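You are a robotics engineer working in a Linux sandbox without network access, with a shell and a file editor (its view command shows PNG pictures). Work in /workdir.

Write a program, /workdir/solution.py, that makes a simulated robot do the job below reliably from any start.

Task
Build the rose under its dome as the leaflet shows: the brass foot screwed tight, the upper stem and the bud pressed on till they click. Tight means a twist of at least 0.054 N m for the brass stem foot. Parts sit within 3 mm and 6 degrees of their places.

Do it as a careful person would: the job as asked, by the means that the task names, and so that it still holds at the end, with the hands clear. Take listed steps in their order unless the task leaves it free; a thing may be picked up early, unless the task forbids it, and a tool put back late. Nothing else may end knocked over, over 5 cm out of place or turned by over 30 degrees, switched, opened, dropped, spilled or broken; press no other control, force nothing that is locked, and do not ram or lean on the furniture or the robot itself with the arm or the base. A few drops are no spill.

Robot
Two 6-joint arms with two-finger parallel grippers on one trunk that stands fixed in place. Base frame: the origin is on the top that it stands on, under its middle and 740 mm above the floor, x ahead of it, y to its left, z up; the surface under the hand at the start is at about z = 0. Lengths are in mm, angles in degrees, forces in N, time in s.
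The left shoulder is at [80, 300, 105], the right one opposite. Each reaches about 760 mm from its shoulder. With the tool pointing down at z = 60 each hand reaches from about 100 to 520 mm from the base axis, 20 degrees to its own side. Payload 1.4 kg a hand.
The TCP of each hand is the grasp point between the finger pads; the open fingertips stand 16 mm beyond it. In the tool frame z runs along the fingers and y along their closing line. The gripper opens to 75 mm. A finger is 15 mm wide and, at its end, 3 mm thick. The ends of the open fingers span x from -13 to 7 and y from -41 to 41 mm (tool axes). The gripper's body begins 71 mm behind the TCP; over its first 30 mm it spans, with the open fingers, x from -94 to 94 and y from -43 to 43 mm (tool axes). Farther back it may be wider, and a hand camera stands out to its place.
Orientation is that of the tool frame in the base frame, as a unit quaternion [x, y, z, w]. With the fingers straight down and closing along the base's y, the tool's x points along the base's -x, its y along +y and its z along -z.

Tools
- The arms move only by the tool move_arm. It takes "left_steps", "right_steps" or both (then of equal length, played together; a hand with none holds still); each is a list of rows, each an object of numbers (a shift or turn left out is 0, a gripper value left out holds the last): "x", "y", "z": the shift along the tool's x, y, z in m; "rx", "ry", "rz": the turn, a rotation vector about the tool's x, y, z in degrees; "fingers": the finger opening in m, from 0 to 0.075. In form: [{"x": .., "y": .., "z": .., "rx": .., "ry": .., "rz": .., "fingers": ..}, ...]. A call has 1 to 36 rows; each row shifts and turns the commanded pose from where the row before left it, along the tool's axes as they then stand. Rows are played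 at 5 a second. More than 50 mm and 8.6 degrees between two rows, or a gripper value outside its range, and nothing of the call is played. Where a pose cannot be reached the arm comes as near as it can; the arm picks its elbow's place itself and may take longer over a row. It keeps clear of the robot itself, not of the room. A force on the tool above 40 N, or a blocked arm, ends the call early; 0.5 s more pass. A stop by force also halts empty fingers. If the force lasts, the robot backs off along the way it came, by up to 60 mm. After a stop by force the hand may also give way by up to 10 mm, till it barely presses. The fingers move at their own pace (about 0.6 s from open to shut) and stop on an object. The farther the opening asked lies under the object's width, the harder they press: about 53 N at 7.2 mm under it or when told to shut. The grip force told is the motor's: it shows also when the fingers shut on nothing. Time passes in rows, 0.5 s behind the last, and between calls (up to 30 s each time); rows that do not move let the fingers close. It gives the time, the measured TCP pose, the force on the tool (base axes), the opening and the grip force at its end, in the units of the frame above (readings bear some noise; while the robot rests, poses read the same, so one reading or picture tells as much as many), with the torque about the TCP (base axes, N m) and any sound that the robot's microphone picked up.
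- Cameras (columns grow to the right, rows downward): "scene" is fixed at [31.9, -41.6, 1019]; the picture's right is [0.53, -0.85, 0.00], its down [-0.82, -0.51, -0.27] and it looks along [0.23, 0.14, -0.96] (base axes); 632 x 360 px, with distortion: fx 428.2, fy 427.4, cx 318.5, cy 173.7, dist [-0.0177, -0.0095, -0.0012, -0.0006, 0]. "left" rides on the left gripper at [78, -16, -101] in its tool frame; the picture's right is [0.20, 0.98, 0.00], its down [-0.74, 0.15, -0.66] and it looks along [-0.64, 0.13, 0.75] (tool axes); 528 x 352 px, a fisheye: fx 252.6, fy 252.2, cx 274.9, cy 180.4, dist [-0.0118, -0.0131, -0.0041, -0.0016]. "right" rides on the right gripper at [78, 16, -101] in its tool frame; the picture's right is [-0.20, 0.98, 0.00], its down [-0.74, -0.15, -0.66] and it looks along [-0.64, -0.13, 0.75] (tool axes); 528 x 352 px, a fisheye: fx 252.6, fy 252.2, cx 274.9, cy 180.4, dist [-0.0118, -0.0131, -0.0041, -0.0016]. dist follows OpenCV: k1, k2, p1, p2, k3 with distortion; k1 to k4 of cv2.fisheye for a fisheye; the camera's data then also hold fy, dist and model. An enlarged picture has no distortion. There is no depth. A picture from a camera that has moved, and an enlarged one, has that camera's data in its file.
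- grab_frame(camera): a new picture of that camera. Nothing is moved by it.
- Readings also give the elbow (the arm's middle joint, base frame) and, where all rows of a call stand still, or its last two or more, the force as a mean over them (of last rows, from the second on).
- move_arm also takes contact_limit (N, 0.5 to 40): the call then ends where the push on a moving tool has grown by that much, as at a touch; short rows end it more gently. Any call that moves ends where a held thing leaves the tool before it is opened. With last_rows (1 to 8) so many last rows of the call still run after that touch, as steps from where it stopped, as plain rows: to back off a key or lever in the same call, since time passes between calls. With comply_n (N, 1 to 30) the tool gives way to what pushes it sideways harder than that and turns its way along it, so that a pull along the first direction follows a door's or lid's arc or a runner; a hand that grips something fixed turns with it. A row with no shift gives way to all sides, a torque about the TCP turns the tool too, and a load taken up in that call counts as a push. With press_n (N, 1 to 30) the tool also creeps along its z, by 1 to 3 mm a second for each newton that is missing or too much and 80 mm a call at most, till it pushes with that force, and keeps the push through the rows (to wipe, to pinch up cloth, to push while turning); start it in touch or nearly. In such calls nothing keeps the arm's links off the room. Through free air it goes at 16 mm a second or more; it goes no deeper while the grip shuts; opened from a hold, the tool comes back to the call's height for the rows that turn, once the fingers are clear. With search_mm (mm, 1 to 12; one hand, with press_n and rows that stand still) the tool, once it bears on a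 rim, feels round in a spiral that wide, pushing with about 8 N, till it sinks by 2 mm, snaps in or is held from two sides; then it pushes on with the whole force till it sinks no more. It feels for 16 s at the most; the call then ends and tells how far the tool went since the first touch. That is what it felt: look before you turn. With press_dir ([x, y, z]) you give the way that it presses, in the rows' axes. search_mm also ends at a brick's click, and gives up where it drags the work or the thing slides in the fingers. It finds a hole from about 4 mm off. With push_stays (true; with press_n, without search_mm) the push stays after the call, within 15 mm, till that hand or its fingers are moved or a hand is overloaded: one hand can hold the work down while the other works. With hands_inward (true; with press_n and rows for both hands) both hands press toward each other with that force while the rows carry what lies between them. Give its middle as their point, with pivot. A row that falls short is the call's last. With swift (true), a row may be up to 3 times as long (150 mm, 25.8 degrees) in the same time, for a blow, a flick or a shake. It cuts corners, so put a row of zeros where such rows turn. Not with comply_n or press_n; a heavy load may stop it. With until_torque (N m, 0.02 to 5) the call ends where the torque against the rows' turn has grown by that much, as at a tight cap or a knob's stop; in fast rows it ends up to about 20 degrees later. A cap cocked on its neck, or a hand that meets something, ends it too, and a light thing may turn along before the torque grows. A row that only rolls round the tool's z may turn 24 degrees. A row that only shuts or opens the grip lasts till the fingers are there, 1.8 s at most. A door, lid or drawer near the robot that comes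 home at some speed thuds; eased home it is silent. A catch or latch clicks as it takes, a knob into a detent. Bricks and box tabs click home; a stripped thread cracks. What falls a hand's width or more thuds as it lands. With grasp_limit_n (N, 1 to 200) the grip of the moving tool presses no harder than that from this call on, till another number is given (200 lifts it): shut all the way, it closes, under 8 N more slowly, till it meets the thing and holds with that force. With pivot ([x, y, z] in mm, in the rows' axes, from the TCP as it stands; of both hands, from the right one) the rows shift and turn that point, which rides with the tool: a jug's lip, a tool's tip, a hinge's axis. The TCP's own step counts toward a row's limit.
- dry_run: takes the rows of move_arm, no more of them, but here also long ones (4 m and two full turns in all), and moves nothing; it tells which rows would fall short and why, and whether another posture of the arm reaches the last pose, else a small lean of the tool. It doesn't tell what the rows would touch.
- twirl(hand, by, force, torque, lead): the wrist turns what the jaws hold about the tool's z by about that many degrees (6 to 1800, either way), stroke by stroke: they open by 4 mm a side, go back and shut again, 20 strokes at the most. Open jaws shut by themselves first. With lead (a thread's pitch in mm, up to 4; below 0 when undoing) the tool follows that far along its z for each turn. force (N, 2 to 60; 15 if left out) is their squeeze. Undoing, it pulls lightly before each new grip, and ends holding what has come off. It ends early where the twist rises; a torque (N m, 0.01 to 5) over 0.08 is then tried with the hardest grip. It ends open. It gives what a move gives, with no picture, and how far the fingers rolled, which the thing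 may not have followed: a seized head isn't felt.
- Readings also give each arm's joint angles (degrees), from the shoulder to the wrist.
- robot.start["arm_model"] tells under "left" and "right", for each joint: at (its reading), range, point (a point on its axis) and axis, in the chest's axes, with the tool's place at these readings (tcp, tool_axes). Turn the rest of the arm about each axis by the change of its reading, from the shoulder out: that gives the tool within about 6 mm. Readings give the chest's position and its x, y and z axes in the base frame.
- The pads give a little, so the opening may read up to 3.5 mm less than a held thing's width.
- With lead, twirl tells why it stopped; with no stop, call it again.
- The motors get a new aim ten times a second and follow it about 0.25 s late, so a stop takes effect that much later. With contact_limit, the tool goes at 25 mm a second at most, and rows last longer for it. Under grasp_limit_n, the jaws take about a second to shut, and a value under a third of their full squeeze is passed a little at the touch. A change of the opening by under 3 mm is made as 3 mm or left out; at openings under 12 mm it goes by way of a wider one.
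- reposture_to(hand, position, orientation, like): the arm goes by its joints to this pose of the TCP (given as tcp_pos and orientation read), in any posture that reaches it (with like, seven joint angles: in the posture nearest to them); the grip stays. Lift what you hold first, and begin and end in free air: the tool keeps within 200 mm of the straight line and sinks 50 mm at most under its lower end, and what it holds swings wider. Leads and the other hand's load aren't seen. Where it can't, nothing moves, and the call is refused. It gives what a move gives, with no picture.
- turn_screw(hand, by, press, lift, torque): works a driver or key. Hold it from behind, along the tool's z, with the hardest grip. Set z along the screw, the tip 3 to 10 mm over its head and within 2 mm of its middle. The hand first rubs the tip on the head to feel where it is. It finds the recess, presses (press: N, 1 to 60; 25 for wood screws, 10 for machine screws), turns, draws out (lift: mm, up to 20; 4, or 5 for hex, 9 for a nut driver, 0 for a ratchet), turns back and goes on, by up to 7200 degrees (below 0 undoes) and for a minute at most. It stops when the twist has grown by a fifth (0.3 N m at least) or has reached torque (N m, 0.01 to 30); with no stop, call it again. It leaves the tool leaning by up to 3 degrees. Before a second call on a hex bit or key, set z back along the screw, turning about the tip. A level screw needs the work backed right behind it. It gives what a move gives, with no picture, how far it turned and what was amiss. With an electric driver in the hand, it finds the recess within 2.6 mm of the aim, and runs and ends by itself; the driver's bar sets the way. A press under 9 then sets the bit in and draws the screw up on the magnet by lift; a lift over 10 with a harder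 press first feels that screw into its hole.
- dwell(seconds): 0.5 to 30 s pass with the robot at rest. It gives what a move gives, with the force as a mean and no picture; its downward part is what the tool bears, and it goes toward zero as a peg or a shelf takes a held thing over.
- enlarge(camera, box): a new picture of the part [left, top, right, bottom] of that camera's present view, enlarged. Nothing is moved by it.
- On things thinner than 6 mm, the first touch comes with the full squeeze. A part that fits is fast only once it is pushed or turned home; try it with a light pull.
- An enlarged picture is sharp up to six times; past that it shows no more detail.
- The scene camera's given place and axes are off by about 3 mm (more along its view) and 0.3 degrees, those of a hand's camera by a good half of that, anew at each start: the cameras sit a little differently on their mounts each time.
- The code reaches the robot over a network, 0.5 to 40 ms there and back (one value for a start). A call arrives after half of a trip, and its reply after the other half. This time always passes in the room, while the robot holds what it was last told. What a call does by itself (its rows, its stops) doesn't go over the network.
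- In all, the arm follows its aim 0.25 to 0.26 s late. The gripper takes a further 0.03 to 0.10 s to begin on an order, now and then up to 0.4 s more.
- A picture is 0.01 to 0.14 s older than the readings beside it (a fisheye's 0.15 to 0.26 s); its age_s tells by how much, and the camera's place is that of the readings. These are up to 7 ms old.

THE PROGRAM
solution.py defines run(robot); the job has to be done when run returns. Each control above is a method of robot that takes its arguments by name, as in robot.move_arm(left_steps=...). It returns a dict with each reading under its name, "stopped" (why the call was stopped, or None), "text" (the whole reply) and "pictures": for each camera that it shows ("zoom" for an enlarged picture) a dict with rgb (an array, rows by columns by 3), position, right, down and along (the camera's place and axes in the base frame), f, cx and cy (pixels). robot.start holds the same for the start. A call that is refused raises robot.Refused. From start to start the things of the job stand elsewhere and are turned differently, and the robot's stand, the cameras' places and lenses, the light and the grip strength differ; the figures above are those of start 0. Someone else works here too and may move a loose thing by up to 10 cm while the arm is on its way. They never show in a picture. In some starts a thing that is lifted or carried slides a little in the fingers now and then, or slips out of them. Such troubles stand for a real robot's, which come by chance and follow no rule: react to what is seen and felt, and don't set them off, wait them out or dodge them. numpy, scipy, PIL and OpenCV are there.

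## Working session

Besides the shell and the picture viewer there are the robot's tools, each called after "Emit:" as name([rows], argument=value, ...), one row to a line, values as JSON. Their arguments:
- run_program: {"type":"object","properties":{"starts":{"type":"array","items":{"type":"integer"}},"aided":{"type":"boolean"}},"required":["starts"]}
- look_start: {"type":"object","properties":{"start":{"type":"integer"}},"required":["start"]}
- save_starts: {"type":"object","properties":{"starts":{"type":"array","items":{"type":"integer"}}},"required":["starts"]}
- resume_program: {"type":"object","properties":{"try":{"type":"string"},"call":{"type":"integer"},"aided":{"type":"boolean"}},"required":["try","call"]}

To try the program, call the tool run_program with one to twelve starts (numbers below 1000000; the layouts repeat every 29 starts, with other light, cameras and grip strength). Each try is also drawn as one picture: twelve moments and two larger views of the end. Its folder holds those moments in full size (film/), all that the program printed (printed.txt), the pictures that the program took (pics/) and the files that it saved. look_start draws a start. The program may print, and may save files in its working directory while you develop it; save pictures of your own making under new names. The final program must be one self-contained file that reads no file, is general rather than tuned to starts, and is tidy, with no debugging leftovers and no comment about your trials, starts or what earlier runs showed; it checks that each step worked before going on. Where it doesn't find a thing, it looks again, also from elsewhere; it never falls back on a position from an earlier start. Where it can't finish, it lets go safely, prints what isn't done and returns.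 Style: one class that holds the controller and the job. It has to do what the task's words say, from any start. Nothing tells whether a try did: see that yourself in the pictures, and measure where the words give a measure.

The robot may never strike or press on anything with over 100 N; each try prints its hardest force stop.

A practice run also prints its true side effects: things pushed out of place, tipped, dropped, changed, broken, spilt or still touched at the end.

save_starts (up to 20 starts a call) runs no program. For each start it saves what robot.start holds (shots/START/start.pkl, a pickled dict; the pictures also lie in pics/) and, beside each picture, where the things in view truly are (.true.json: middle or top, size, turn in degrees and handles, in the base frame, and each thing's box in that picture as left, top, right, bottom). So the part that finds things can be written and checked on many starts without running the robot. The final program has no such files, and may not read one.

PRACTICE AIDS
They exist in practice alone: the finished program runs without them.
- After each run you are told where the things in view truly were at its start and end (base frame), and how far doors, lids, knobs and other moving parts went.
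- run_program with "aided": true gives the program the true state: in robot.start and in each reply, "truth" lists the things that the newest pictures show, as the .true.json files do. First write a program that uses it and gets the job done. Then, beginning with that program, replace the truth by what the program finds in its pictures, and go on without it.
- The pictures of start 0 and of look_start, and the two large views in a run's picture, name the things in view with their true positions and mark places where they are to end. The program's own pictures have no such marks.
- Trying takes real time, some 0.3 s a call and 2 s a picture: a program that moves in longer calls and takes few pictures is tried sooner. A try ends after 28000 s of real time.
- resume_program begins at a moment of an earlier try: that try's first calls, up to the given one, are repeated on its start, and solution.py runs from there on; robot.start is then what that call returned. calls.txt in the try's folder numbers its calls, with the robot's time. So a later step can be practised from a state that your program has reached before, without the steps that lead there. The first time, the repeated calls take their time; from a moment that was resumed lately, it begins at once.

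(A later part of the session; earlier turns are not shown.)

```bash
cd /workdir && cat src/d_motion.py
```

```text
class RoseBuilder:
    """Controller and job. A step that goes wrong raises RuntimeError and is tried again."""

    def __init__(self, robot):
        self.robot = robot
        self.readings = {key: value for key, value in robot.start.items() if key != 'pictures'}
        self.read = {hand: self.joint_readings(hand) for hand in HANDS}
        self.aim = {hand: None for hand in HANDS}
        self.commanded = {hand: None for hand in HANDS}
        self.drag = {hand: np.c_[FRICTION, 0.15 * np.eye(6)[1], -0.07 * np.eye(6)[1], np.zeros(6)] for hand in HANDS}
        self.doubt = {hand: np.tile(np.diag([0.25, 0.04, 0.04, 0.1]) ** 2, (6, 1, 1)) for hand in HANDS}
        self.biased = {hand: np.zeros(6) for hand in HANDS}
        self.first = dict(self.read)
        self.errors = {hand: USUAL_ERRORS for hand in HANDS}
        self.base = {hand: self.base_pose(hand, USUAL_ERRORS) for hand in HANDS}
        self.mount = {hand: self.picture_mount(hand, robot.start['pictures'][hand]) for hand in HANDS}
        self.lens = {hand: self.picture_view(robot.start['pictures'][hand], np.eye(4)) for hand in HANDS}
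        self.resting = {hand: True for hand in HANDS}
        self.held = {hand: None for hand in HANDS}
        self.things = {}
        self.built = []
        self.sightings = []
        self.glances = []
        self.misfit = 0
        self.clicks = 0
        self.board = self.leaflet = None
        self.ceiling = 200
        self.random = np.random.default_rng(0)

    # ---- Readings ----

    def call(self, tool, **arguments):
        try:
            reply = getattr(self.robot, tool)(**arguments)
        except self.robot.Refused as refusal:
            raise RuntimeError('%s was refused: %s' % (tool, refusal))
        self.clicks += len(re.findall('heard.*(snap|click)', reply['text']))
        self.readings.update({key: value for key, value in reply.items() if key != 'pictures'})
        if 'left_tcp_pos' in reply:
            self.read = {hand: self.joint_readings(hand) for hand in HANDS}
        return reply

    def joint_readings(self, hand):
        """Joint angles that agree best with the rounded angles and the rounded tool pose."""
        q = np.delete(np.array(self.readings[hand + '_joint angles'], float), 2)
        T, J = forward(hand, q), jacobian(hand, q)
        R = Rotation.from_quat(self.readings[hand + '_orientation']).as_matrix()
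        miss = np.r_[self.readings[hand + '_tcp_pos'] - T[:3, 3], rotvec(R @ T[:3, :3].T)]
        weight = np.array([0.4, 0.4, 0.4, 0.6, 0.6, 0.6])
        return q + np.linalg.lstsq(np.r_[J * weight[:, None], np.eye(6)], np.r_[miss * weight, np.zeros(6)], None)[0]

    def opening(self, hand):
        return self.readings[hand + '_grip_width']

    def links(self, hand):
        """Joint angles behind the gears' backlash."""
        lag = 0 if self.aim[hand] is None else self.aim[hand] - self.read[hand]
        return self.read[hand] - BACKLASH * np.clip(2 * lag / FRICTION, -1, 1)

    @staticmethod
    def deviation(hand, q, errors):
        """How far the true joint angles lie from the read ones: offsets, and bending under the arm's weight."""
        bend = weight_torques(hand, q) * errors[12:15]
        return errors[:6] + bend @ np.eye(6)[1:4]

    def base_pose(self, hand, errors):
        """Where the arm truly stands, counted from where the fingertips were read at the start."""
        q, lean = self.first[hand], pose(rotation([*errors[18:], 0]))
        tips = (lean @ forward(hand, q + self.deviation(hand, q, errors)))[:3, 3]
        return shifted(lean, forward(hand, q)[:3, 3] + errors[15:18] - tips)

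    def joints(self, hand):
        q = self.links(hand)
        return q + self.deviation(hand, q, self.errors[hand])

    def as_read(self, hand, q):
        errors = self.errors[hand]
        return q - self.deviation(hand, q - errors[:6], errors)

    def tool(self, hand, q=None):
        """The true pose of the tool, now or at true joint angles."""
        return self.base[hand] @ forward(hand, self.joints(hand) if q is None else q)

    def solve(self, hand, poses):
        return solve_joints(hand, inverse(self.base[hand]) @ poses)

    # ---- Obstacles ----

    def floor_height(self, points):
        if self.board is None:
            return np.full(np.shape(points)[:-1], BOARD_TOP)
        return np.where(box_distance(np.asarray(points) * [1, 1, 0], self.board, BOARD_HALF) <= 0, BOARD_TOP, 0.)

    def thing_distances(self, points, names):
        gaps = [cylinder_distance(points, self.things[name], *cylinder)
                for name in names if name in self.things for cylinder in PARTS[name].hull]
        return np.min(gaps + [np.full(points.shape[:-1], 999.)], 0)

    def distances(self, points, ignore=()):
        """How far the points are from the room, the things, and the layer where things may lie unseen."""
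        x, y, z = np.moveaxis(points, -1, 0)
        gaps = [z, np.hypot(x, y) - np.where(z < 110, 52, 35), y + 570, 660 - y, np.where(z < 70, 595, 640) - x,
                self.thing_distances(points, set(self.things) - set(ignore))]
        gaps += [np.maximum(np.hypot(*np.moveaxis(points - arm_base(hand), -1, 0)[:2]) - 75, z - 12) for hand in HANDS]
        if self.board is not None:
            gaps += [box_distance(points, self.board, BOARD_HALF), box_distance(points, self.leaflet, LEAFLET_HALF)]
        if self.ceiling:
            gaps.append(box_distance(points, pose(None, [450, 0, 0]), [300, 600, self.ceiling]))
        return np.min(gaps, 0)

    def spheres(self, hand, q, opening, load):
        """Spheres round the arm and round its load, and how many of them belong to the hand."""
        centres, radii, in_hand = arm_spheres(hand, q, opening)
        centres = apply(self.base[hand], centres)
        if load:
            skin = apply(load.pose, hull_points(load.name))
            centres = np.concatenate([apply(self.tool(hand, q), skin), centres], -2)
            radii, in_hand = np.r_[np.zeros(len(skin)), radii], in_hand + len(skin)
        return centres, radii, in_hand

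    def clearance(self, hand, q, opening=None, ignore=(), load=True, both=True, guided=False):
        """The least gap round the arm for each row of joint angles. Fingertips guided by sight need less."""
        opening = self.opening(hand) if opening is None else opening
        centres, radii, in_hand = self.spheres(hand, q, opening, self.held[hand] if load is True else load)
        away = norm(centres[:, :-3] - self.tool(hand, q)[:, None, :3, 3])
        gaps = self.distances(centres[:, :-3], ignore) - radii[:-3] - np.clip(away / 25 - 4, 0, 8)
        if guided:
            gaps *= np.interp(away, [25, 60, 140], [10, 3, 1.5])
        own = np.minimum(cylinder_distance(centres[:, :in_hand], pose(None, arm_base(hand)), 60, -105, 45),
                         norm(centres[:, :in_hand, None] - centres[:, None, -5:-1]).min(-1) - 50) - radii[:in_hand]
        least = np.minimum(gaps.min(1), own.min(1))
        if both:
            other = OTHER[hand]
            theirs, their_radii, _ = self.spheres(other, self.joints(other), self.opening(other), self.held[other])
            a, b = [(r > 0) | (np.arange(len(r)) % 5 == 0) for r in (radii, their_radii)]
            mine = centres[:, a]
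            squares = (mine ** 2).sum(-1)[..., None] - 2 * mine @ theirs[b].T + (theirs[b] ** 2).sum(-1)
            apart = np.sqrt(np.maximum(squares, 0)) - radii[a, None] - their_radii[b]
            least = np.minimum(least, apart.min((1, 2)) - 25)
        return least

    def joint_margin(self, hand, q):
        """Degrees left to the nearest joint limit or singular posture, for true joint angles."""
        read = q - self.errors[hand][:6]
        heading = turn(2, SIDE[hand] * read[..., 0])[..., 0]
        outreach = ((chain(hand, read)[1][3] - arm_base(hand)) * heading).sum(-1)
        margin = np.minimum(np.minimum(read - LOWER, UPPER - read).min(-1), (outreach - 65) / 4)
        return np.nan_to_num(margin, nan=-99)

    def room(self, hand, poses, margin=3.5, **options):
        """Joint angles and clearance for tool poses; the clearance is -99 out of reach."""
        q = self.solve(hand, poses)
        gap = np.full(len(q), -99.)
        within = np.flatnonzero(self.joint_margin(hand, q) > margin)
        for start in range(0, len(within), 400):
            some = within[start:start + 400]
            gap[some] = self.clearance(hand, q[some], **options)
        return q, gap

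    def route(self, hand, goal, margin=16):
        """Corners of a short, free way in joint space, or None."""
        ends = np.array([self.joints(hand), goal])
        end_gaps, slack = self.clearance(hand, ends), min(3, self.joint_margin(hand, ends).min() - 2)

        def free(q):
            needed = (end_gaps - 1 + 0.15 * norm((q[:, None] - ends) * LEVERS)).min(1)
            return (self.clearance(hand, q) > np.minimum(needed, margin)) & (self.joint_margin(hand, q) > slack)

        if free(subdivide(ends, 1.5)).all():
            return ends
        lifts = np.array([[0, -a, b, 0, 0, 0] for a, b in ((5, 0), (12, 0), (12, -8), (24, 0), (24, 12), (35, 8))])
        bases = ends[0] + np.linspace(0, 1, 4)[:, None] * (ends[1] - ends[0])
        nodes = np.r_[ends, (bases[:, None] + lifts).reshape(-1, 6)]
        for scatter in (8, 16, 28):
            extra = bases[self.random.integers(4, size=50)] + lifts[self.random.integers(6, size=50)]
            nodes = np.r_[nodes, extra + self.random.normal(0, scatter, (50, 6))]
            nodes = np.r_[ends, nodes[2:][free(nodes[2:])]]
            cost, checked = norm((nodes[:, None] - nodes) * LEVERS) + 15, set()
            for _ in range(150):
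                length, before = dijkstra(cost, indices=1, return_predecessors=True)
                if length[0] > 1e5:
                    break
                way = [0]
                while way[-1] != 1:
                    way.append(before[way[-1]])
                for a, b in zip(way, way[1:]):
                    if (a, b) not in checked and not free(subdivide(nodes[[a, b]], 1.5)).all():
                        cost[a, b] = cost[b, a] = 1e6
                        break
                    checked.add((a, b))
                else:
                    return nodes[way]
        return None

    # ---- Motion ----

    def anchor(self, hand):
        """Rows are relative; this makes the commanded pose a known one: the one that is read."""
        q = np.clip(self.read[hand], LOWER + 0.5, UPPER - 0.5)
        T = forward(hand, q)
        position, orientation = T[:3, 3].round(1), Rotation.from_matrix(T[:3, :3]).as_quat().round(3)
        with suppress(RuntimeError):
            self.call('reposture_to', hand=hand, position=position.tolist(), orientation=orientation.tolist(),
                      like=np.insert(q, 2, 0).tolist())
        self.commanded[hand] = pose(Rotation.from_quat(orientation).as_matrix(), position)
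        self.aim[hand], self.biased[hand], self.resting[hand] = q, np.zeros(6), False

    def row_to(self, hand, T):
        """The next row. The robot rounds its rows, so each makes up for the rounding of those before."""
        step = inverse(self.commanded[hand]) @ T
        shift, turning = step[:3, 3].round(1), rotvec(step[:3, :3]).round(2)
        self.commanded[hand] = self.commanded[hand] @ pose(rotation(turning), shift)
        return dict(zip(('x', 'y', 'z', 'rx', 'ry', 'rz'), np.r_[shift / 1000, turning].tolist()))

    def play(self, hand, aims, opening=None, **options):
        """Sends commanded joint angles, a row for each."""
        rows = []
        for last, aim in zip([self.aim[hand], *aims], aims):
            count = 1 + int(max(norm((aim - last) * LEVERS) / 45, abs(aim - last)[3:].max() / 7))
            while True:
                T = forward(hand, np.linspace(last, aim, count + 1))
                D = inverse(T[:-1]) @ T[1:]
                if norm(D[:, :3, 3]).max() < 48 and norm(rotvec(D[:, :3, :3])).max() < 8.4:
                    break
                count += 1
            rows += [self.row_to(hand, goal) for goal in T[1:]]
        if opening is not None:
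            rows[0]['fingers'] = float(np.clip(opening, 0, 75)) / 1000
        self.aim[hand], self.resting[hand] = np.array(aims[-1]), False
        for start in range(0, len(rows), 36):
            reply = self.call('move_arm', **{hand + '_steps': rows[start:start + 36]}, **options)
            if reply['stopped'] or 'out of reach' in reply['text']:
                self.note('STOP', hand, reply['stopped'], self.read[hand], 'aim', self.aim[hand], level=0)  # dev
                if 'left the tool' in reply['text']:
                    self.held[hand] = None
                self.anchor(hand)
                raise RuntimeError('the %s arm was stopped: %s' % (hand, reply['stopped'] or 'out of reach'))

    def bias(self, hand, q, push=0.):
        """The lead that carries the load's weight and makes it push down."""
        if not self.held[hand]:
            return yielding(hand, q, -push * UP, np.array([0., 0., 16.]))
        load = self.held[hand]
        shape = PARTS[load.name]
        return (yielding(hand, q, shape.weight * UP, apply(load.pose, [0, 0, shape.middle]))
                + yielding(hand, q, -push * UP, load.pose[:3, 3]))

    def lead(self, hand, path, push=0.):
        """Commands for a path of true joint angles, each ahead by what friction holds back.

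        The lead is built up gently before and eased afterwards, so that no joint is shaken loose or creeps on.
        Also gives the last direction of each joint, and the last bias."""
        last = self.links(hand)
        lag, directions, aims = self.aim[hand] - last - self.biased[hand], np.zeros(6), []
        for true in path:
            q, bias = self.as_read(hand, true), self.bias(hand, true, push)
            moving = abs(q - last) > 0.04
            directions = np.where(moving, np.sign(q - last), directions)
            terms = lag_terms(hand, q, directions) * self.drag[hand]
            needed = np.where(moving, terms.sum(1), lag)
            if not aims:
                aims += [self.aim[hand] + k * (needed - lag + bias - self.biased[hand]) for k in (0.4, 0.8)]
            lag, last = needed, np.where(moving, q, last)
            aims.append(last + lag + bias)
        aims += [aims[-1] - k * terms[:, :2].sum(1) for k in (0, 0, 0, 0.2, 0.4)]
        return list(np.clip(aims, LOWER + 0.5, UPPER - 0.5)), directions, bias

    def follow(self, hand, path, opening=None, learn=True, push=0.):
        """Moves through true joint angles, a row for each; in free air it learns how far the joints stay behind."""
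        aims, directions, self.biased[hand] = self.lead(hand, path, push)
        self.play(hand, aims, opening)
        self.resting[hand] = True
        if learn:
            terms = lag_terms(hand, self.links(hand), directions) * abs(directions)[:, None]
            lag = aims[-3] - self.links(hand) - self.biased[hand]
            surprise = np.clip(lag - (terms * self.drag[hand]).sum(1), -0.6, 0.6)
            P = self.doubt[hand] + np.diag([0.02, 0.002, 0.002, 0.01]) ** 2
            spread = np.einsum('jab,jb->ja', P, terms)
            gain = spread / ((spread * terms).sum(1) + (0.2 if len(path) < 6 else 0.35) ** 2)[:, None]
            self.drag[hand] = self.drag[hand] + gain * surprise[:, None]
            self.doubt[hand] = P - gain[:, :, None] * spread[:, None]

    def travel(self, hand, goals):
        """Goes round all obstacles to the first of these joint angles to which there is a free way.

        Near dome and plinth it goes in short legs, and the other hand checks on them before each."""
        corners = next((way for way in (self.route(hand, q) for q in goals) if way is not None), None)
        if corners is None:
            raise RuntimeError('no free way for the %s arm' % hand)
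        for a, b in zip(corners, corners[1:]):
            legs = np.linspace(a, b, 2 + int(self.passes_near(hand, a, b) * norm((b - a) * LEVERS) / 120))
            for start, end in zip(legs, legs[1:]):
                if self.passes_near(hand, start, end):
                    self.watch(OTHER[hand])
                way = end - start
                count = 3 + int(max(norm(way * LEVERS) / (16 if self.held[hand] else 24), abs(way).max() / 4.4))
                self.follow(hand, start + way * eased(count)[:, None])

    def passes_near(self, hand, a, b):
        """Whether dome or plinth, if someone has shifted them, could stand in the way between two postures."""
        centres, radii, _ = self.spheres(hand, subdivide(np.array([a, b]), 4), self.opening(hand), self.held[hand])
        names = ['plinth', 'dome', *self.built]
        top = max([apply(self.things[n], [0, 0, 2 * PARTS[n].middle])[2] for n in names if n in self.things] + [0])
        low = centres[..., 2] - radii < top + 8
        return bool((low & (self.thing_distances(centres, names) - radii < 105)).any())

    def go_to(self, hand, T):
        self.travel(hand, [self.solve(hand, T)])

    def line(self, hand, goal, stride):
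        """True joint angles that take the tool straight to a pose."""
        T = self.tool(hand)
        length = max(norm(goal[:3, 3] - T[:3, 3]), 2 * norm(rotvec(goal[:3, :3] @ T[:3, :3].T)))
        count = 1 + int(length / stride)
        path = self.solve(hand, between(T, goal, np.arange(1, count + 1) / count))
        if self.joint_margin(hand, path).min() < -1:
            raise RuntimeError('out of reach for the %s arm' % hand)
        return path

    def slide(self, hand, goal, stride=8, **options):
        self.follow(hand, self.line(hand, goal, stride), **options)

    def trim(self, hand, goal, point, weights):
        """The weighted miss of a point of the tool, and the joint angles that mend it best.

        A joint either rests or slips a fair step, and each that slips brings its own scatter."""
        subsets = (np.arange(1, 64)[:, None] >> np.arange(6)) & 1
        q, T = self.joints(hand), self.tool(hand)
        miss = np.r_[apply(goal, point) - apply(T, point), rotvec(goal[:3, :3] @ T[:3, :3].T)] * weights
        J = jacobian(hand, q)
        J[:3] += np.radians(np.cross(J[3:].T, T[:3, :3] @ point)).T
        J *= np.array(weights)[:, None]
        steps = np.linalg.pinv(J * subsets[:, None]) @ miss * subsets
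        steps = np.sign(steps) * np.maximum(abs(steps), 0.12) * subsets
        cost = norm(steps @ J.T - miss) ** 2 + 0.06 * subsets @ (SCATTER * norm(J.T)) ** 2
        cost += 99 * (self.joint_margin(hand, q + steps) < 1)
        return norm(miss), q + steps[cost.argmin()]

    def settle(self, hand, goal, point=(0, 0, 16), weights=(2, 2, 0.7, 0.7, 0.7, 0.15), tries=8, learn=True):
        """Trims the pose till the weighted miss is under one."""
        for _ in range(tries):
            miss, q = self.trim(hand, goal, point, weights)
            if miss < 1:
                return True
            self.follow(hand, np.linspace(self.joints(hand), q, 3)[1:], learn=learn)
        return False

    def relax(self, hand):
        """Takes the strain out of the joints, so that the hand stays put when it lets go."""
        self.biased[hand] = self.bias(hand, self.joints(hand))
        lag = np.clip(self.aim[hand] - self.links(hand) - self.biased[hand], -0.4 * FRICTION, 0.4 * FRICTION)
        self.play(hand, list(np.linspace(self.aim[hand], self.links(hand) + self.biased[hand] + lag, 5)[1:]))

    def grip(self, hand, opening, force=200):
        """Moves the fingers only; gives their opening."""
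        self.play(hand, [self.aim[hand]] * 3, opening, grasp_limit_n=force)
        return self.opening(hand)
```

```bash
cd /workdir && cat src/e_look.py src/f_handle.py src/g_plan.py
```

```text
    # ---- Pictures ----

    def picture_mount(self, hand, picture):
        """The camera's pose in the tool, as the picture gives it."""
        R = Rotation.from_matrix(np.c_[picture['right'], picture['down'], picture['along']]).as_matrix()
        return inverse(forward(hand, self.read[hand])) @ pose(R, picture['position'])

    @staticmethod
    def picture_view(picture, camera):
        image = cv2.GaussianBlur(np.sqrt(np.asarray(picture['rgb'], np.float32)), (0, 0), 0.8)
        free = np.zeros(image.shape[:2], np.float32)
        free[3:-3, 3:-3] = 1
        return SimpleNamespace(image=image, free=free, edges=None, paints=None, pose=camera, f=picture['f'],
                               centre=np.array([picture['cx'], picture['cy']]),
                               dist=np.array(picture['dist']) if picture.get('model') == 'fisheye' else None)

    def camera(self, hand, links, errors):
        """The true pose of a hand's camera."""
        tool = self.base_pose(hand, errors) @ forward(hand, links + self.deviation(hand, links, errors))
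        return tool @ self.mount[hand] @ pose(rotation(errors[9:12]), errors[6:9])

    def come_to_rest(self, hand):
        for _ in range(4):
            before = self.read[hand]
            if self.resting[hand]:
                return
            self.call('dwell', seconds=0.5)
            self.resting[hand] = abs(self.read[hand] - before).max() < 0.15

    def take(self, hand, point=None, radius=None, fingers=False):
        """A picture by the hand's camera: the whole of it, or enlarged round a point."""
        self.come_to_rest(hand)
        links = self.links(hand)
        camera = self.camera(hand, links, self.errors[hand])
        if point is None:
            picture = self.call('grab_frame', camera=hand)['pictures'][hand]
        else:
            lens = self.lens[hand]
            lens.pose = camera
            half = max(36, lens.f * np.arctan(radius / norm(point - lens.pose[:3, 3])))
            size = np.array(lens.image.shape[1::-1])
            middle = np.clip(project(lens, point), 30, size - 30)
            box = np.r_[np.maximum(middle - half, 0), np.minimum(middle + half, size)]
            picture = self.call('enlarge', camera=hand, box=[int(v) for v in box])['pictures']['zoom']
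        view = self.picture_view(picture, camera)
        view.hand, view.links = hand, links
        if not fingers:
            mask_fingers(view, self.tool(hand), self.opening(hand))
        return view

    def viewpoints(self, hand, point, distance, elevation=(25, 80), count=1500, margin=15):
        """Joint angles of free poses from which the camera sees the point beyond the fingertips."""
        u = self.random.uniform(size=(7, count))
        heading = np.degrees(np.arctan2(*(point - arm_base(hand))[1::-1]))
        R = (turn(2, heading + 50 * u[0] - 25) @ turn(1, 10 - 75 * u[1]) @ turn(0, 60 * u[2] - 30) @ DOWNWARD
             @ turn(2, 200 * u[3] - 100))
        ray = unit(np.c_[0.5 * u[4] - 0.25, -0.22 - 0.25 * u[5], np.ones(count)]) @ self.mount[hand][:3, :3].T
        seen = self.mount[hand][:3, 3] + ray * (distance[0] + (distance[1] - distance[0]) * u[6])[:, None]
        poses = pose(R, point - (R @ seen[..., None])[..., 0])
        steep = 90 - angle_between((R @ ray[..., None])[..., 0], -UP)
        q, gap = self.room(hand, poses[(steep > elevation[0]) & (steep < elevation[1])], margin=5)
        return q[gap > margin]

    def look_at(self, hand, point, distance, elevation=(25, 80), unlike=()):
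        """Moves to a near viewpoint, or to one whose joint angles differ most from those given."""
        for stretch in (1, 1.3, 1.7, 2.2):
            q = self.viewpoints(hand, point, np.array(distance) * stretch, elevation)
            if len(q) > 5:
                cost = norm((q - self.joints(hand)) * LEVERS)
                if len(unlike):
                    cost = 0.02 * cost - norm((q[:, None] - np.array(unlike)) * [2, 1.5, 1.5, 1, 1, 0.6]).min(1)
                for k in np.argsort(cost)[:4]:
                    corners = self.route(hand, q[k])
                    if corners is not None:
                        return self.run_route(hand, corners)
        raise RuntimeError('no viewpoint for the %s hand' % hand)

    # ---- Calibration ----

    def retract(self, hand):
        """From the start pose back and up, away from whatever stands ahead."""
        self.anchor(hand)
        T = self.tool(hand)
        back = shifted(T, [-55, 0, 25])
        self.slide(hand, back, 15, opening=30)
        high = pose(turn(1, -20) @ DOWNWARD, [min(back[0, 3] - 40, 270), T[1, 3], 235])
        self.slide(hand, high, 25)

    def lookout(self, hand, q=HOME):
        """Goes to one of the high postures from which the camera overlooks the table."""
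        self.travel(hand, q + self.deviation(hand, q, self.errors[hand]))

    def glance(self, hand):
        """Takes a wide picture and keeps it for the search."""
        self.glances.append(self.take(hand))
        return self.glances[-1]

    def measure_mount(self, hand):
        """Finds the camera's place on the hand from the outline of the open fingers."""
        self.grip(hand, 75)
        for q in (HOME, *LOOKOUTS):
            self.lookout(hand, q)
            view = self.take(hand, apply(self.tool(hand), [0, 0, 4]), 52, fingers=True)
            fit = locate(view, FINGERS, [self.tool(hand)], covariance(2.5, 2.5, 0.15, 0.15), 6)
            self.show(view, [(FINGERS, fit.pose)], 'fingers %.2f' % fit.quality)  # dev
            if fit.quality > 0.6:
                self.mount[hand] = inverse(fit.pose) @ view.pose
                break
        self.grip(hand, 30)

    def sight_plinth(self, hand, guess, reach):
        """Fits the plinth in an enlarged picture and keeps the sighting for the calibration."""
        shape = PARTS['plinth']
        view = self.take(hand, apply(guess, [0, 0, 20]), 72 + reach)
        eye, ray = view.pose[:3, 3], guess[:3, 3] - view.pose[:3, 3]
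        guesses = []
        for slip in (0, -2.5, 2.5, -5, 5, -7.5, 7.5) if reach > 15 else (0,):
            R = rotation(slip * unit(np.cross(ray, UP)))
            guesses.append(pose(R.T, eye + ray * ray[2] / min((R @ ray)[2], ray[2] / 2)))
        fit = locate(view, shape, guesses, covariance(15, 15, 4 if reach > 15 else 1), reach, 4)
        self.show(view, [(shape, fit.pose)], 'plinth %.2f' % fit.quality)  # dev
        if fit.quality < 0.45:
            return None
        self.sightings.append(SimpleNamespace(hand=hand, links=view.links, spot=self.spot,
                                              seen=inverse(view.pose) @ fit.pose))
        return fit.pose

    def calibrate(self):
        """Finds joint offsets, camera mounts and bending such that all sightings show one level plinth."""
        spots = sorted({s.spot for s in self.sightings})
        groups = []
        for hand in HANDS:
            own = [s for s in self.sightings if s.hand == hand]
            if own:
                groups.append((hand, *[np.array(v) for v in zip(*[(s.links, s.seen, spots.index(s.spot))
                                                                  for s in own])]))

        def misses(x):
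            errors = dict(zip(HANDS, USUAL_ERRORS + x[:40].reshape(2, 20) * ERROR_SPREAD))
            places = np.c_[x[40:].reshape(-1, 2), np.full(len(spots), BOARD_TOP + 20)]
            out = [x[:40]]
            for hand, links, seen, spot in groups:
                T = self.camera(hand, links, errors[hand]) @ seen
                noise = 0.2 + norm(seen[:, :3, 3])[:, None] / 700
                out.append(((T[:, :3, 3] + 20 * T[:, :3, 2] - places[spot]) / noise).ravel())
                out.append((np.degrees(T[:, :2, 2]) / 0.2).ravel())
            return np.concatenate(out)

        start = np.r_[np.zeros(40), np.tile(self.things['plinth'][:2, 3], len(spots))]
        x = least_squares(misses, least_squares(misses, start, max_nfev=4).x, loss='soft_l1', f_scale=2, ftol=1e-4).x
        self.note('calibration', len(self.sightings), 'rms %.2f max %.1f' % (misses(x)[40:].std(), abs(misses(x)[40:]).max()), x[3:6] * 2.5, x[23:26] * 2.5, x[-2:], level=2)  # dev
        self.errors = dict(zip(HANDS, USUAL_ERRORS + x[:40].reshape(2, 20) * ERROR_SPREAD))
        self.base = {hand: self.base_pose(hand, self.errors[hand]) for hand in HANDS}
        self.things['plinth'] = pose(None, [*x[-2:], BOARD_TOP])
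        for view in self.glances:
            view.pose = self.camera(view.hand, view.links, self.errors[view.hand])

    def overlook(self, hand):
        """Goes the round of the lookouts, and sights the plinth from each that shows a large circle."""
        for q in LOOKOUTS:
            self.lookout(hand, q)
            maps = edge_maps(*top_view(self.glance(hand), 16))
            votes = np.max([outline_votes(maps, ring(r)) for r in range(52, 77, 4)], 0)
            for place, strength in map_peaks(votes, 2, 60):
                self.note('ring', place, strength)  # dev
                known = self.things.get('plinth')
                if strength > 0.3 and (known is None or norm(place - known[:2, 3]) < 110):
                    found = self.sight_plinth(hand, pose(None, [*place, BOARD_TOP]), 35)
                    if found is not None:
                        self.things['plinth'] = found
                        self.calibrate()
                        break

    def study_plinth(self, hand, count, distance):
        """Looks at the plinth from very different postures and calibrates with what was seen."""
        for _ in range(count):
            known = [s.links for s in self.sightings if s.hand == hand]
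            self.look_at(hand, apply(self.things['plinth'], [0, 0, 20]), distance, unlike=known)
            if self.sight_plinth(hand, self.things['plinth'], 25 if len(known) < 4 else 10) is not None:
                self.calibrate()

    # ---- Measuring parts ----

    def mask_part(self, view, name, T):
        for radius, bottom, top in PARTS[name].hull:
            ring = (radius + 1) * turn(2, np.arange(16) * 22.5)[:, :, 0]
            cover(view, apply(T, np.r_[ring + bottom * UP, ring + top * UP]))

    def close_up(self, hand, name, T, reach):
        shape = PARTS[name]
        return self.take(hand, apply(T, [0, 0, shape.middle]), np.hypot(shape.radius, shape.middle) + reach)

    def measure(self, hand, name, reach=8):
        """Looks at a loose part once more from where the hand is; gives the quality of the fit."""
        T = self.things[name]
        view = self.close_up(hand, name, T, reach + 4)
        fit = locate(view, PARTS[name], [T], covariance(reach, 1.5, 1.5, 4), reach)
        self.show(view, [(PARTS[name], fit.pose)], '%s %.2f' % (name, fit.quality))  # dev
        self.note('measure', name, fit.quality, fit.pose[:3, 3], fit.pose[:3, 2], 'shift', fit.pose[:3, 3] - T[:3, 3])  # dev
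        self.things[name] = fit.pose
        if 20 < tilt_of(fit.pose) < 160:
            self.things[name] = pose(turn(2, heading_of(fit.pose[:3, 2])) @ turn(1, tilt_of(fit.pose)), fit.pose[:3, 3])
        return fit.quality

    def measure_load(self, hand, slack=1.):
        """Fits the part in the hand; gives the picture."""
        name, grasp = self.held[hand]
        tool = self.tool(hand)
        view = self.close_up(hand, name, tool @ grasp, 14)
        tool = self.tool(hand)
        A = np.kron(np.eye(2), tool[:3, :3]) * [3, 1, 3, 1.5, 6, 1.5] * slack
        fit = locate(view, PARTS[name], [tool @ grasp], A @ A.T, 5 * slack)
        self.show(view, [(PARTS[name], fit.pose)], 'held %s %.2f' % (name, fit.quality))  # dev
        self.held[hand] = name, inverse(tool) @ fit.pose
        self.note('load', name, fit.quality, self.held[hand][1][:3, 3], self.held[hand][1][:3, 2], 'shift', self.held[hand][1][:3, 3] - grasp[:3, 3])  # dev
        return view

    def set_plinth(self, T):
        for name in ['plinth', *self.built]:
            self.things[name] = T @ pose(None, [0, 0, PARTS[name].seat])

    def measure_plinth(self, hand, close=(), reach=6):
        """Fits the plinth with what is built on it, past the part in the hand."""
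        shape, T = assembly(self.built), self.things['plinth']
        views = [self.take(hand, apply(T, [0, 0, 25]), 72 + reach), *close]
        if self.held[hand]:
            for view in views:
                self.mask_part(view, self.held[hand][0], self.tool(hand) @ self.held[hand][1])
        level, spread = pose(None, T[:3, 3]), covariance(reach, 3, 0.4)
        fit = locate(views[0], shape, [level], spread, reach)
        fit = refine(views, shape, fit.pose, shifted(level, fit.pose[:3, 3] - T[:3, 3]), spread, (4, 2.5, 1.5, 1))
        for view in views: self.show(view, [(shape, fit.pose)], 'base %.2f' % fit.quality)  # dev
        self.note('base', fit.quality, fit.pose[:3, 3], fit.pose[:3, 2], 'shift', fit.pose[:3, 3] - T[:3, 3])  # dev
        self.set_plinth(fit.pose)
        return fit.quality

    # ---- Taking and placing ----

    def rate(self, hand, poses, lifts, **options):
        """How roomy each tool pose is, on its way up as well; below zero it can't be taken."""
        score = np.full(len(poses), 99.)
        for lift in lifts:
            live = np.flatnonzero(score > 0)
            q, gap = self.room(hand, shifted(poses[live], lift * UP), guided=True, both=False, **options)
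            spare = np.minimum(gap - 4, 2.5 * (self.joint_margin(hand, q) - 3.5))
            spare = np.minimum(spare, 30 - 0.1 * np.nan_to_num(abs(q[:, 4:] - [90, 0]).sum(1)))
            score[live] = np.minimum(score[live], spare)
        return np.minimum(score, 30)

    def go_to(self, hand, T):
        self.travel(hand, self.solve(hand, T))

    def pick(self, hand, name, grasp, lift=30):
        """Takes a part; grasp is the tool's pose in the part's frame."""
        _, _, width, opening, force = PARTS[name].grip
        self.grip(hand, opening)
        self.go_to(hand, shifted(self.things[name] @ grasp, lift * UP))
        self.measure(hand, name)
        self.slide(hand, shifted(self.things[name] @ grasp, 10 * UP), 5)
        self.measure(hand, name, 3)
        self.settle(hand, shifted(self.things[name] @ grasp, 4 * UP), weights=(1.2, 1.2, 0.5, 0.5, 0.5, 0.15))
        self.settle(hand, self.things[name] @ grasp, weights=(1.2, 1.2, 1.2, 0.5, 0.5, 0.15), tries=4, learn=False)
        found = self.grip(hand, 0, force)
        self.note('gripped', name, found, self.readings[hand + '_gripper_force'], 'miss', self.tool(hand)[:3, 3] - (self.things[name] @ grasp)[:3, 3], level=0)  # dev
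        self.held[hand] = name, inverse(self.tool(hand)) @ self.things.pop(name)
        self.slide(hand, shifted(self.tool(hand), lift * UP), 5)
        self.measure_load(hand)

    def tool_for(self, hand, T, spun):
        """The tool pose that puts the load at T, turned about its axis as near as can be to the tool pose spun."""
        grasp = self.held[hand][1]
        R = spun[:3, :3] @ grasp[:3, :3]
        return pose(swing(R[:, 2], T[:3, 2]) @ R, T[:3, 3]) @ inverse(grasp)

    def seat(self, name, above=0.):
        return self.things['plinth'] @ pose(None, [0, 0, PARTS[name].seat + above])

    def offset(self, hand):
        """Where the load's foot is, from its seat."""
        name, grasp = self.held[hand]
        return (inverse(self.seat(name)) @ self.tool(hand) @ grasp)[:3, 3]

    def align(self, hand, spun, above):
        """Brings the load over its seat by sight."""
        name = self.held[hand][0]
        for _ in range(4):
            self.measure_plinth(hand, [self.measure_load(hand, 0.5)])
            goal, point = self.tool_for(hand, self.seat(name, above), spun), self.held[hand][1][:3, 3]
            self.note('offset', name, self.offset(hand), angle_between((self.tool(hand) @ self.held[hand][1])[:3, 2], UP), level=0)  # dev
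            if self.trim(hand, goal, point, (1.5, 1.5, 0.4, 0.6, 0.6, 0.1))[0] < 1:
                return
            self.settle(hand, goal, point, (2, 2, 0.5, 0.7, 0.7, 0.1))

    def step_down(self, hand, spun, by, push=0., aside=(0, 0)):
        """One small step of the load toward its seat; gives how far above it the load then is."""
        name, grasp = self.held[hand]
        goal = self.tool_for(hand, shifted(self.seat(name, self.offset(hand)[2] - by), [*aside, 0]), spun)
        q = self.trim(hand, goal, grasp[:3, 3], (2, 2, 1.2, 0.7, 0.7, 0.1))[1]
        text = self.follow(hand, np.linspace(self.joints(hand), q, 4)[1:], learn=False, push=push)
        self.note('  down', name, 'push', push, self.offset(hand), 'ft', self.readings[hand + '_ft_force'], 'w', self.opening(hand), level=0)  # dev
        return self.offset(hand)[2]

    def let_go(self, hand, opening, lift=30):
        name, grasp = self.held[hand]
        self.things[name] = self.tool(hand) @ grasp
        self.held[hand] = None
        self.relax(hand)
        self.grip(hand, opening)
        self.slide(hand, shifted(self.tool(hand), lift * UP), 5)

    def put_down(self, hand, T, lift=25):
        """Sets the load down at T and lets go."""
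        name = self.held[hand][0]
        spun = T @ inverse(self.held[hand][1])
        self.go_to(hand, shifted(spun, lift * UP))
        self.measure_load(hand)
        goal = self.tool_for(hand, T, spun)
        self.slide(hand, shifted(goal, 7 * UP), 4)
        self.settle(hand, shifted(goal, 4 * UP), weights=(0.4, 0.4, 0.5, 0.7, 0.7, 0.1))
        self.slide(hand, shifted(goal, -2.5 * UP), 1.5, learn=False)
        self.note('down', name, self.tool(hand)[:3, 3] - goal[:3, 3], self.readings[hand + '_ft_force'], level=0)  # dev
        self.let_go(hand, PARTS[name].grip[3], lift)

    def free_spots(self, name, room):
        """Places on the board with so much room round them, the roomiest first."""
        x, y = grid(np.arange(-100, 101, 25), np.arange(-275, 276, 25))
        spots = apply(self.board, np.c_[x, y, np.full(len(x), BOARD_TOP)])
        gaps = np.min([norm(spots[:, :2] - apply(T, [0, 0, PARTS[other].middle])[:2])
                       - np.hypot(PARTS[other].radius, 15) for other, T in self.things.items() if other != name], 0)
        return spots[[k for k in np.argsort(-gaps) if gaps[k] > room]]

    # ---- Screwing ----

    def circle(self, hand, start, end, height, tilt, push=0., sink=0., stride=4.):
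        """Swings the tool about the foot's axis from one spin to another."""
        count = 4 + int(abs(end - start) / stride)
        t = eased(count)
        poses = self.seat('foot') @ pose(None, (height - sink * t)[:, None] * UP) @ grasp_pose('foot', tilt, start + (end - start) * t)
        self.follow(hand, self.solve(hand, poses), learn=not self.held[hand], push=push)
        return poses[-1]

    # ---- Planning ----

    def plan(self, name, grasps, targets, lifts=(0, 30), hands=HANDS):
        """The best hand, grasp and target for a part, or None.

        grasps are (tilt, spins, penalty); targets are poses of the part and their penalties."""
        options = dict(opening=PARTS[name].grip[3], load=None, ignore=[name])
        best, (poses, penalties) = None, targets
        for hand in hands:
            for tilt, spins, penalty in grasps:
                if best and AMPLE - penalty - penalties.min() < best.score:
                    continue
                G = grasp_pose(name, tilt, np.array(spins, float))
                picks = self.rate(hand, self.things[name] @ G, (0, 30), **options)
                g = picks.argmax()
                if picks[g] > 0:
                    places = self.rate(hand, poses @ G[g], lifts, **options)
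                    total = np.minimum(np.minimum(places, picks[g]), AMPLE) + 0.05 * (places + picks[g] - 60)
                    total = np.where(places > 0, total - penalties - penalty, -999)
                    k = total.argmax()
                    if places[k] > 0 and (not best or total[k] > best.score):
                        best = SimpleNamespace(score=total[k], hand=hand, grasp=G[g], target=poses[k],
                                               tool=poses[k] @ G[g])
                        best.info = 'tilt %d pick %.1f place %.1f pen %.1f' % (tilt, picks[g], places[k], penalties[k])  # dev
        self.note('plan', name, best and (best.hand, round(best.score, 1), best.info, best.target[:3, 3], best.target[:3, 2]), level=0)  # dev
        return best

    def plan_standing(self, name):
        """Takes a lying part aslant and stands it up, leaning as little as can be."""
        spots = self.free_spots(name, 45)[:30]
        k, yaw, lean = grid(range(len(spots)), np.arange(0, 360, 30), (0, 4, 8, 12, 16))
        grasps = [(tilt, [180 * (tilt < 0)], 0) for tilt in (-38, -42, -46, -50, -54, 46, 50, 54, 58, 62)]
        return self.plan(name, grasps, (resting(name, spots[k.astype(int)], yaw, lean), 0.04 * lean ** 2))

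    def plan_turning(self, name):
        """Lays a lying part down where it is easy to take aslant."""
        spots, tilt = self.free_spots(name, 70)[:30], PARTS[name].lying
        k, yaw = grid(range(len(spots)), np.arange(0, 360, 15))
        poses = resting(name, spots[k.astype(int)], yaw, np.full(len(k), tilt))
        options = dict(opening=PARTS[name].grip[3], load=None, ignore=[name])
        aslant = [[self.rate(hand, poses @ pose(turn(0, slip)) @ grasp_pose(name, 44 - tilt, 180), (0, 30), **options)
                   for slip in (0,)] for hand in HANDS]
        worth = np.min(aslant, 1).max(0)
        grasps = [(sign * (tilt + lean), [180 * (sign < 0)], 0.1 * abs(lean))
                  for lean in (0, -12, 12, -24, 24) for sign in (1, -1)]
        return self.plan(name, grasps, (poses[worth > 3], np.maximum(10 - worth[worth > 3], 0)))

    def move_part(self, name, plan):
        self.pick(plan.hand, name, plan.grasp)
        self.put_down(plan.hand, plan.target)

    def plan_mounting(self, name, hands=HANDS):
        """Takes an upright part from above and brings it to its seat."""
        shape, spins = PARTS[name], np.arange(0, 360, 10)
        grasps = [(tilt, spins, 0.3 * abs(tilt - shape.tilts[0])) for tilt in shape.tilts]
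        targets = self.seat(name) @ pose(turn(2, spins)), np.zeros(len(spins))
        return self.plan(name, grasps, targets, (0, shape.entry + 14), hands)
```

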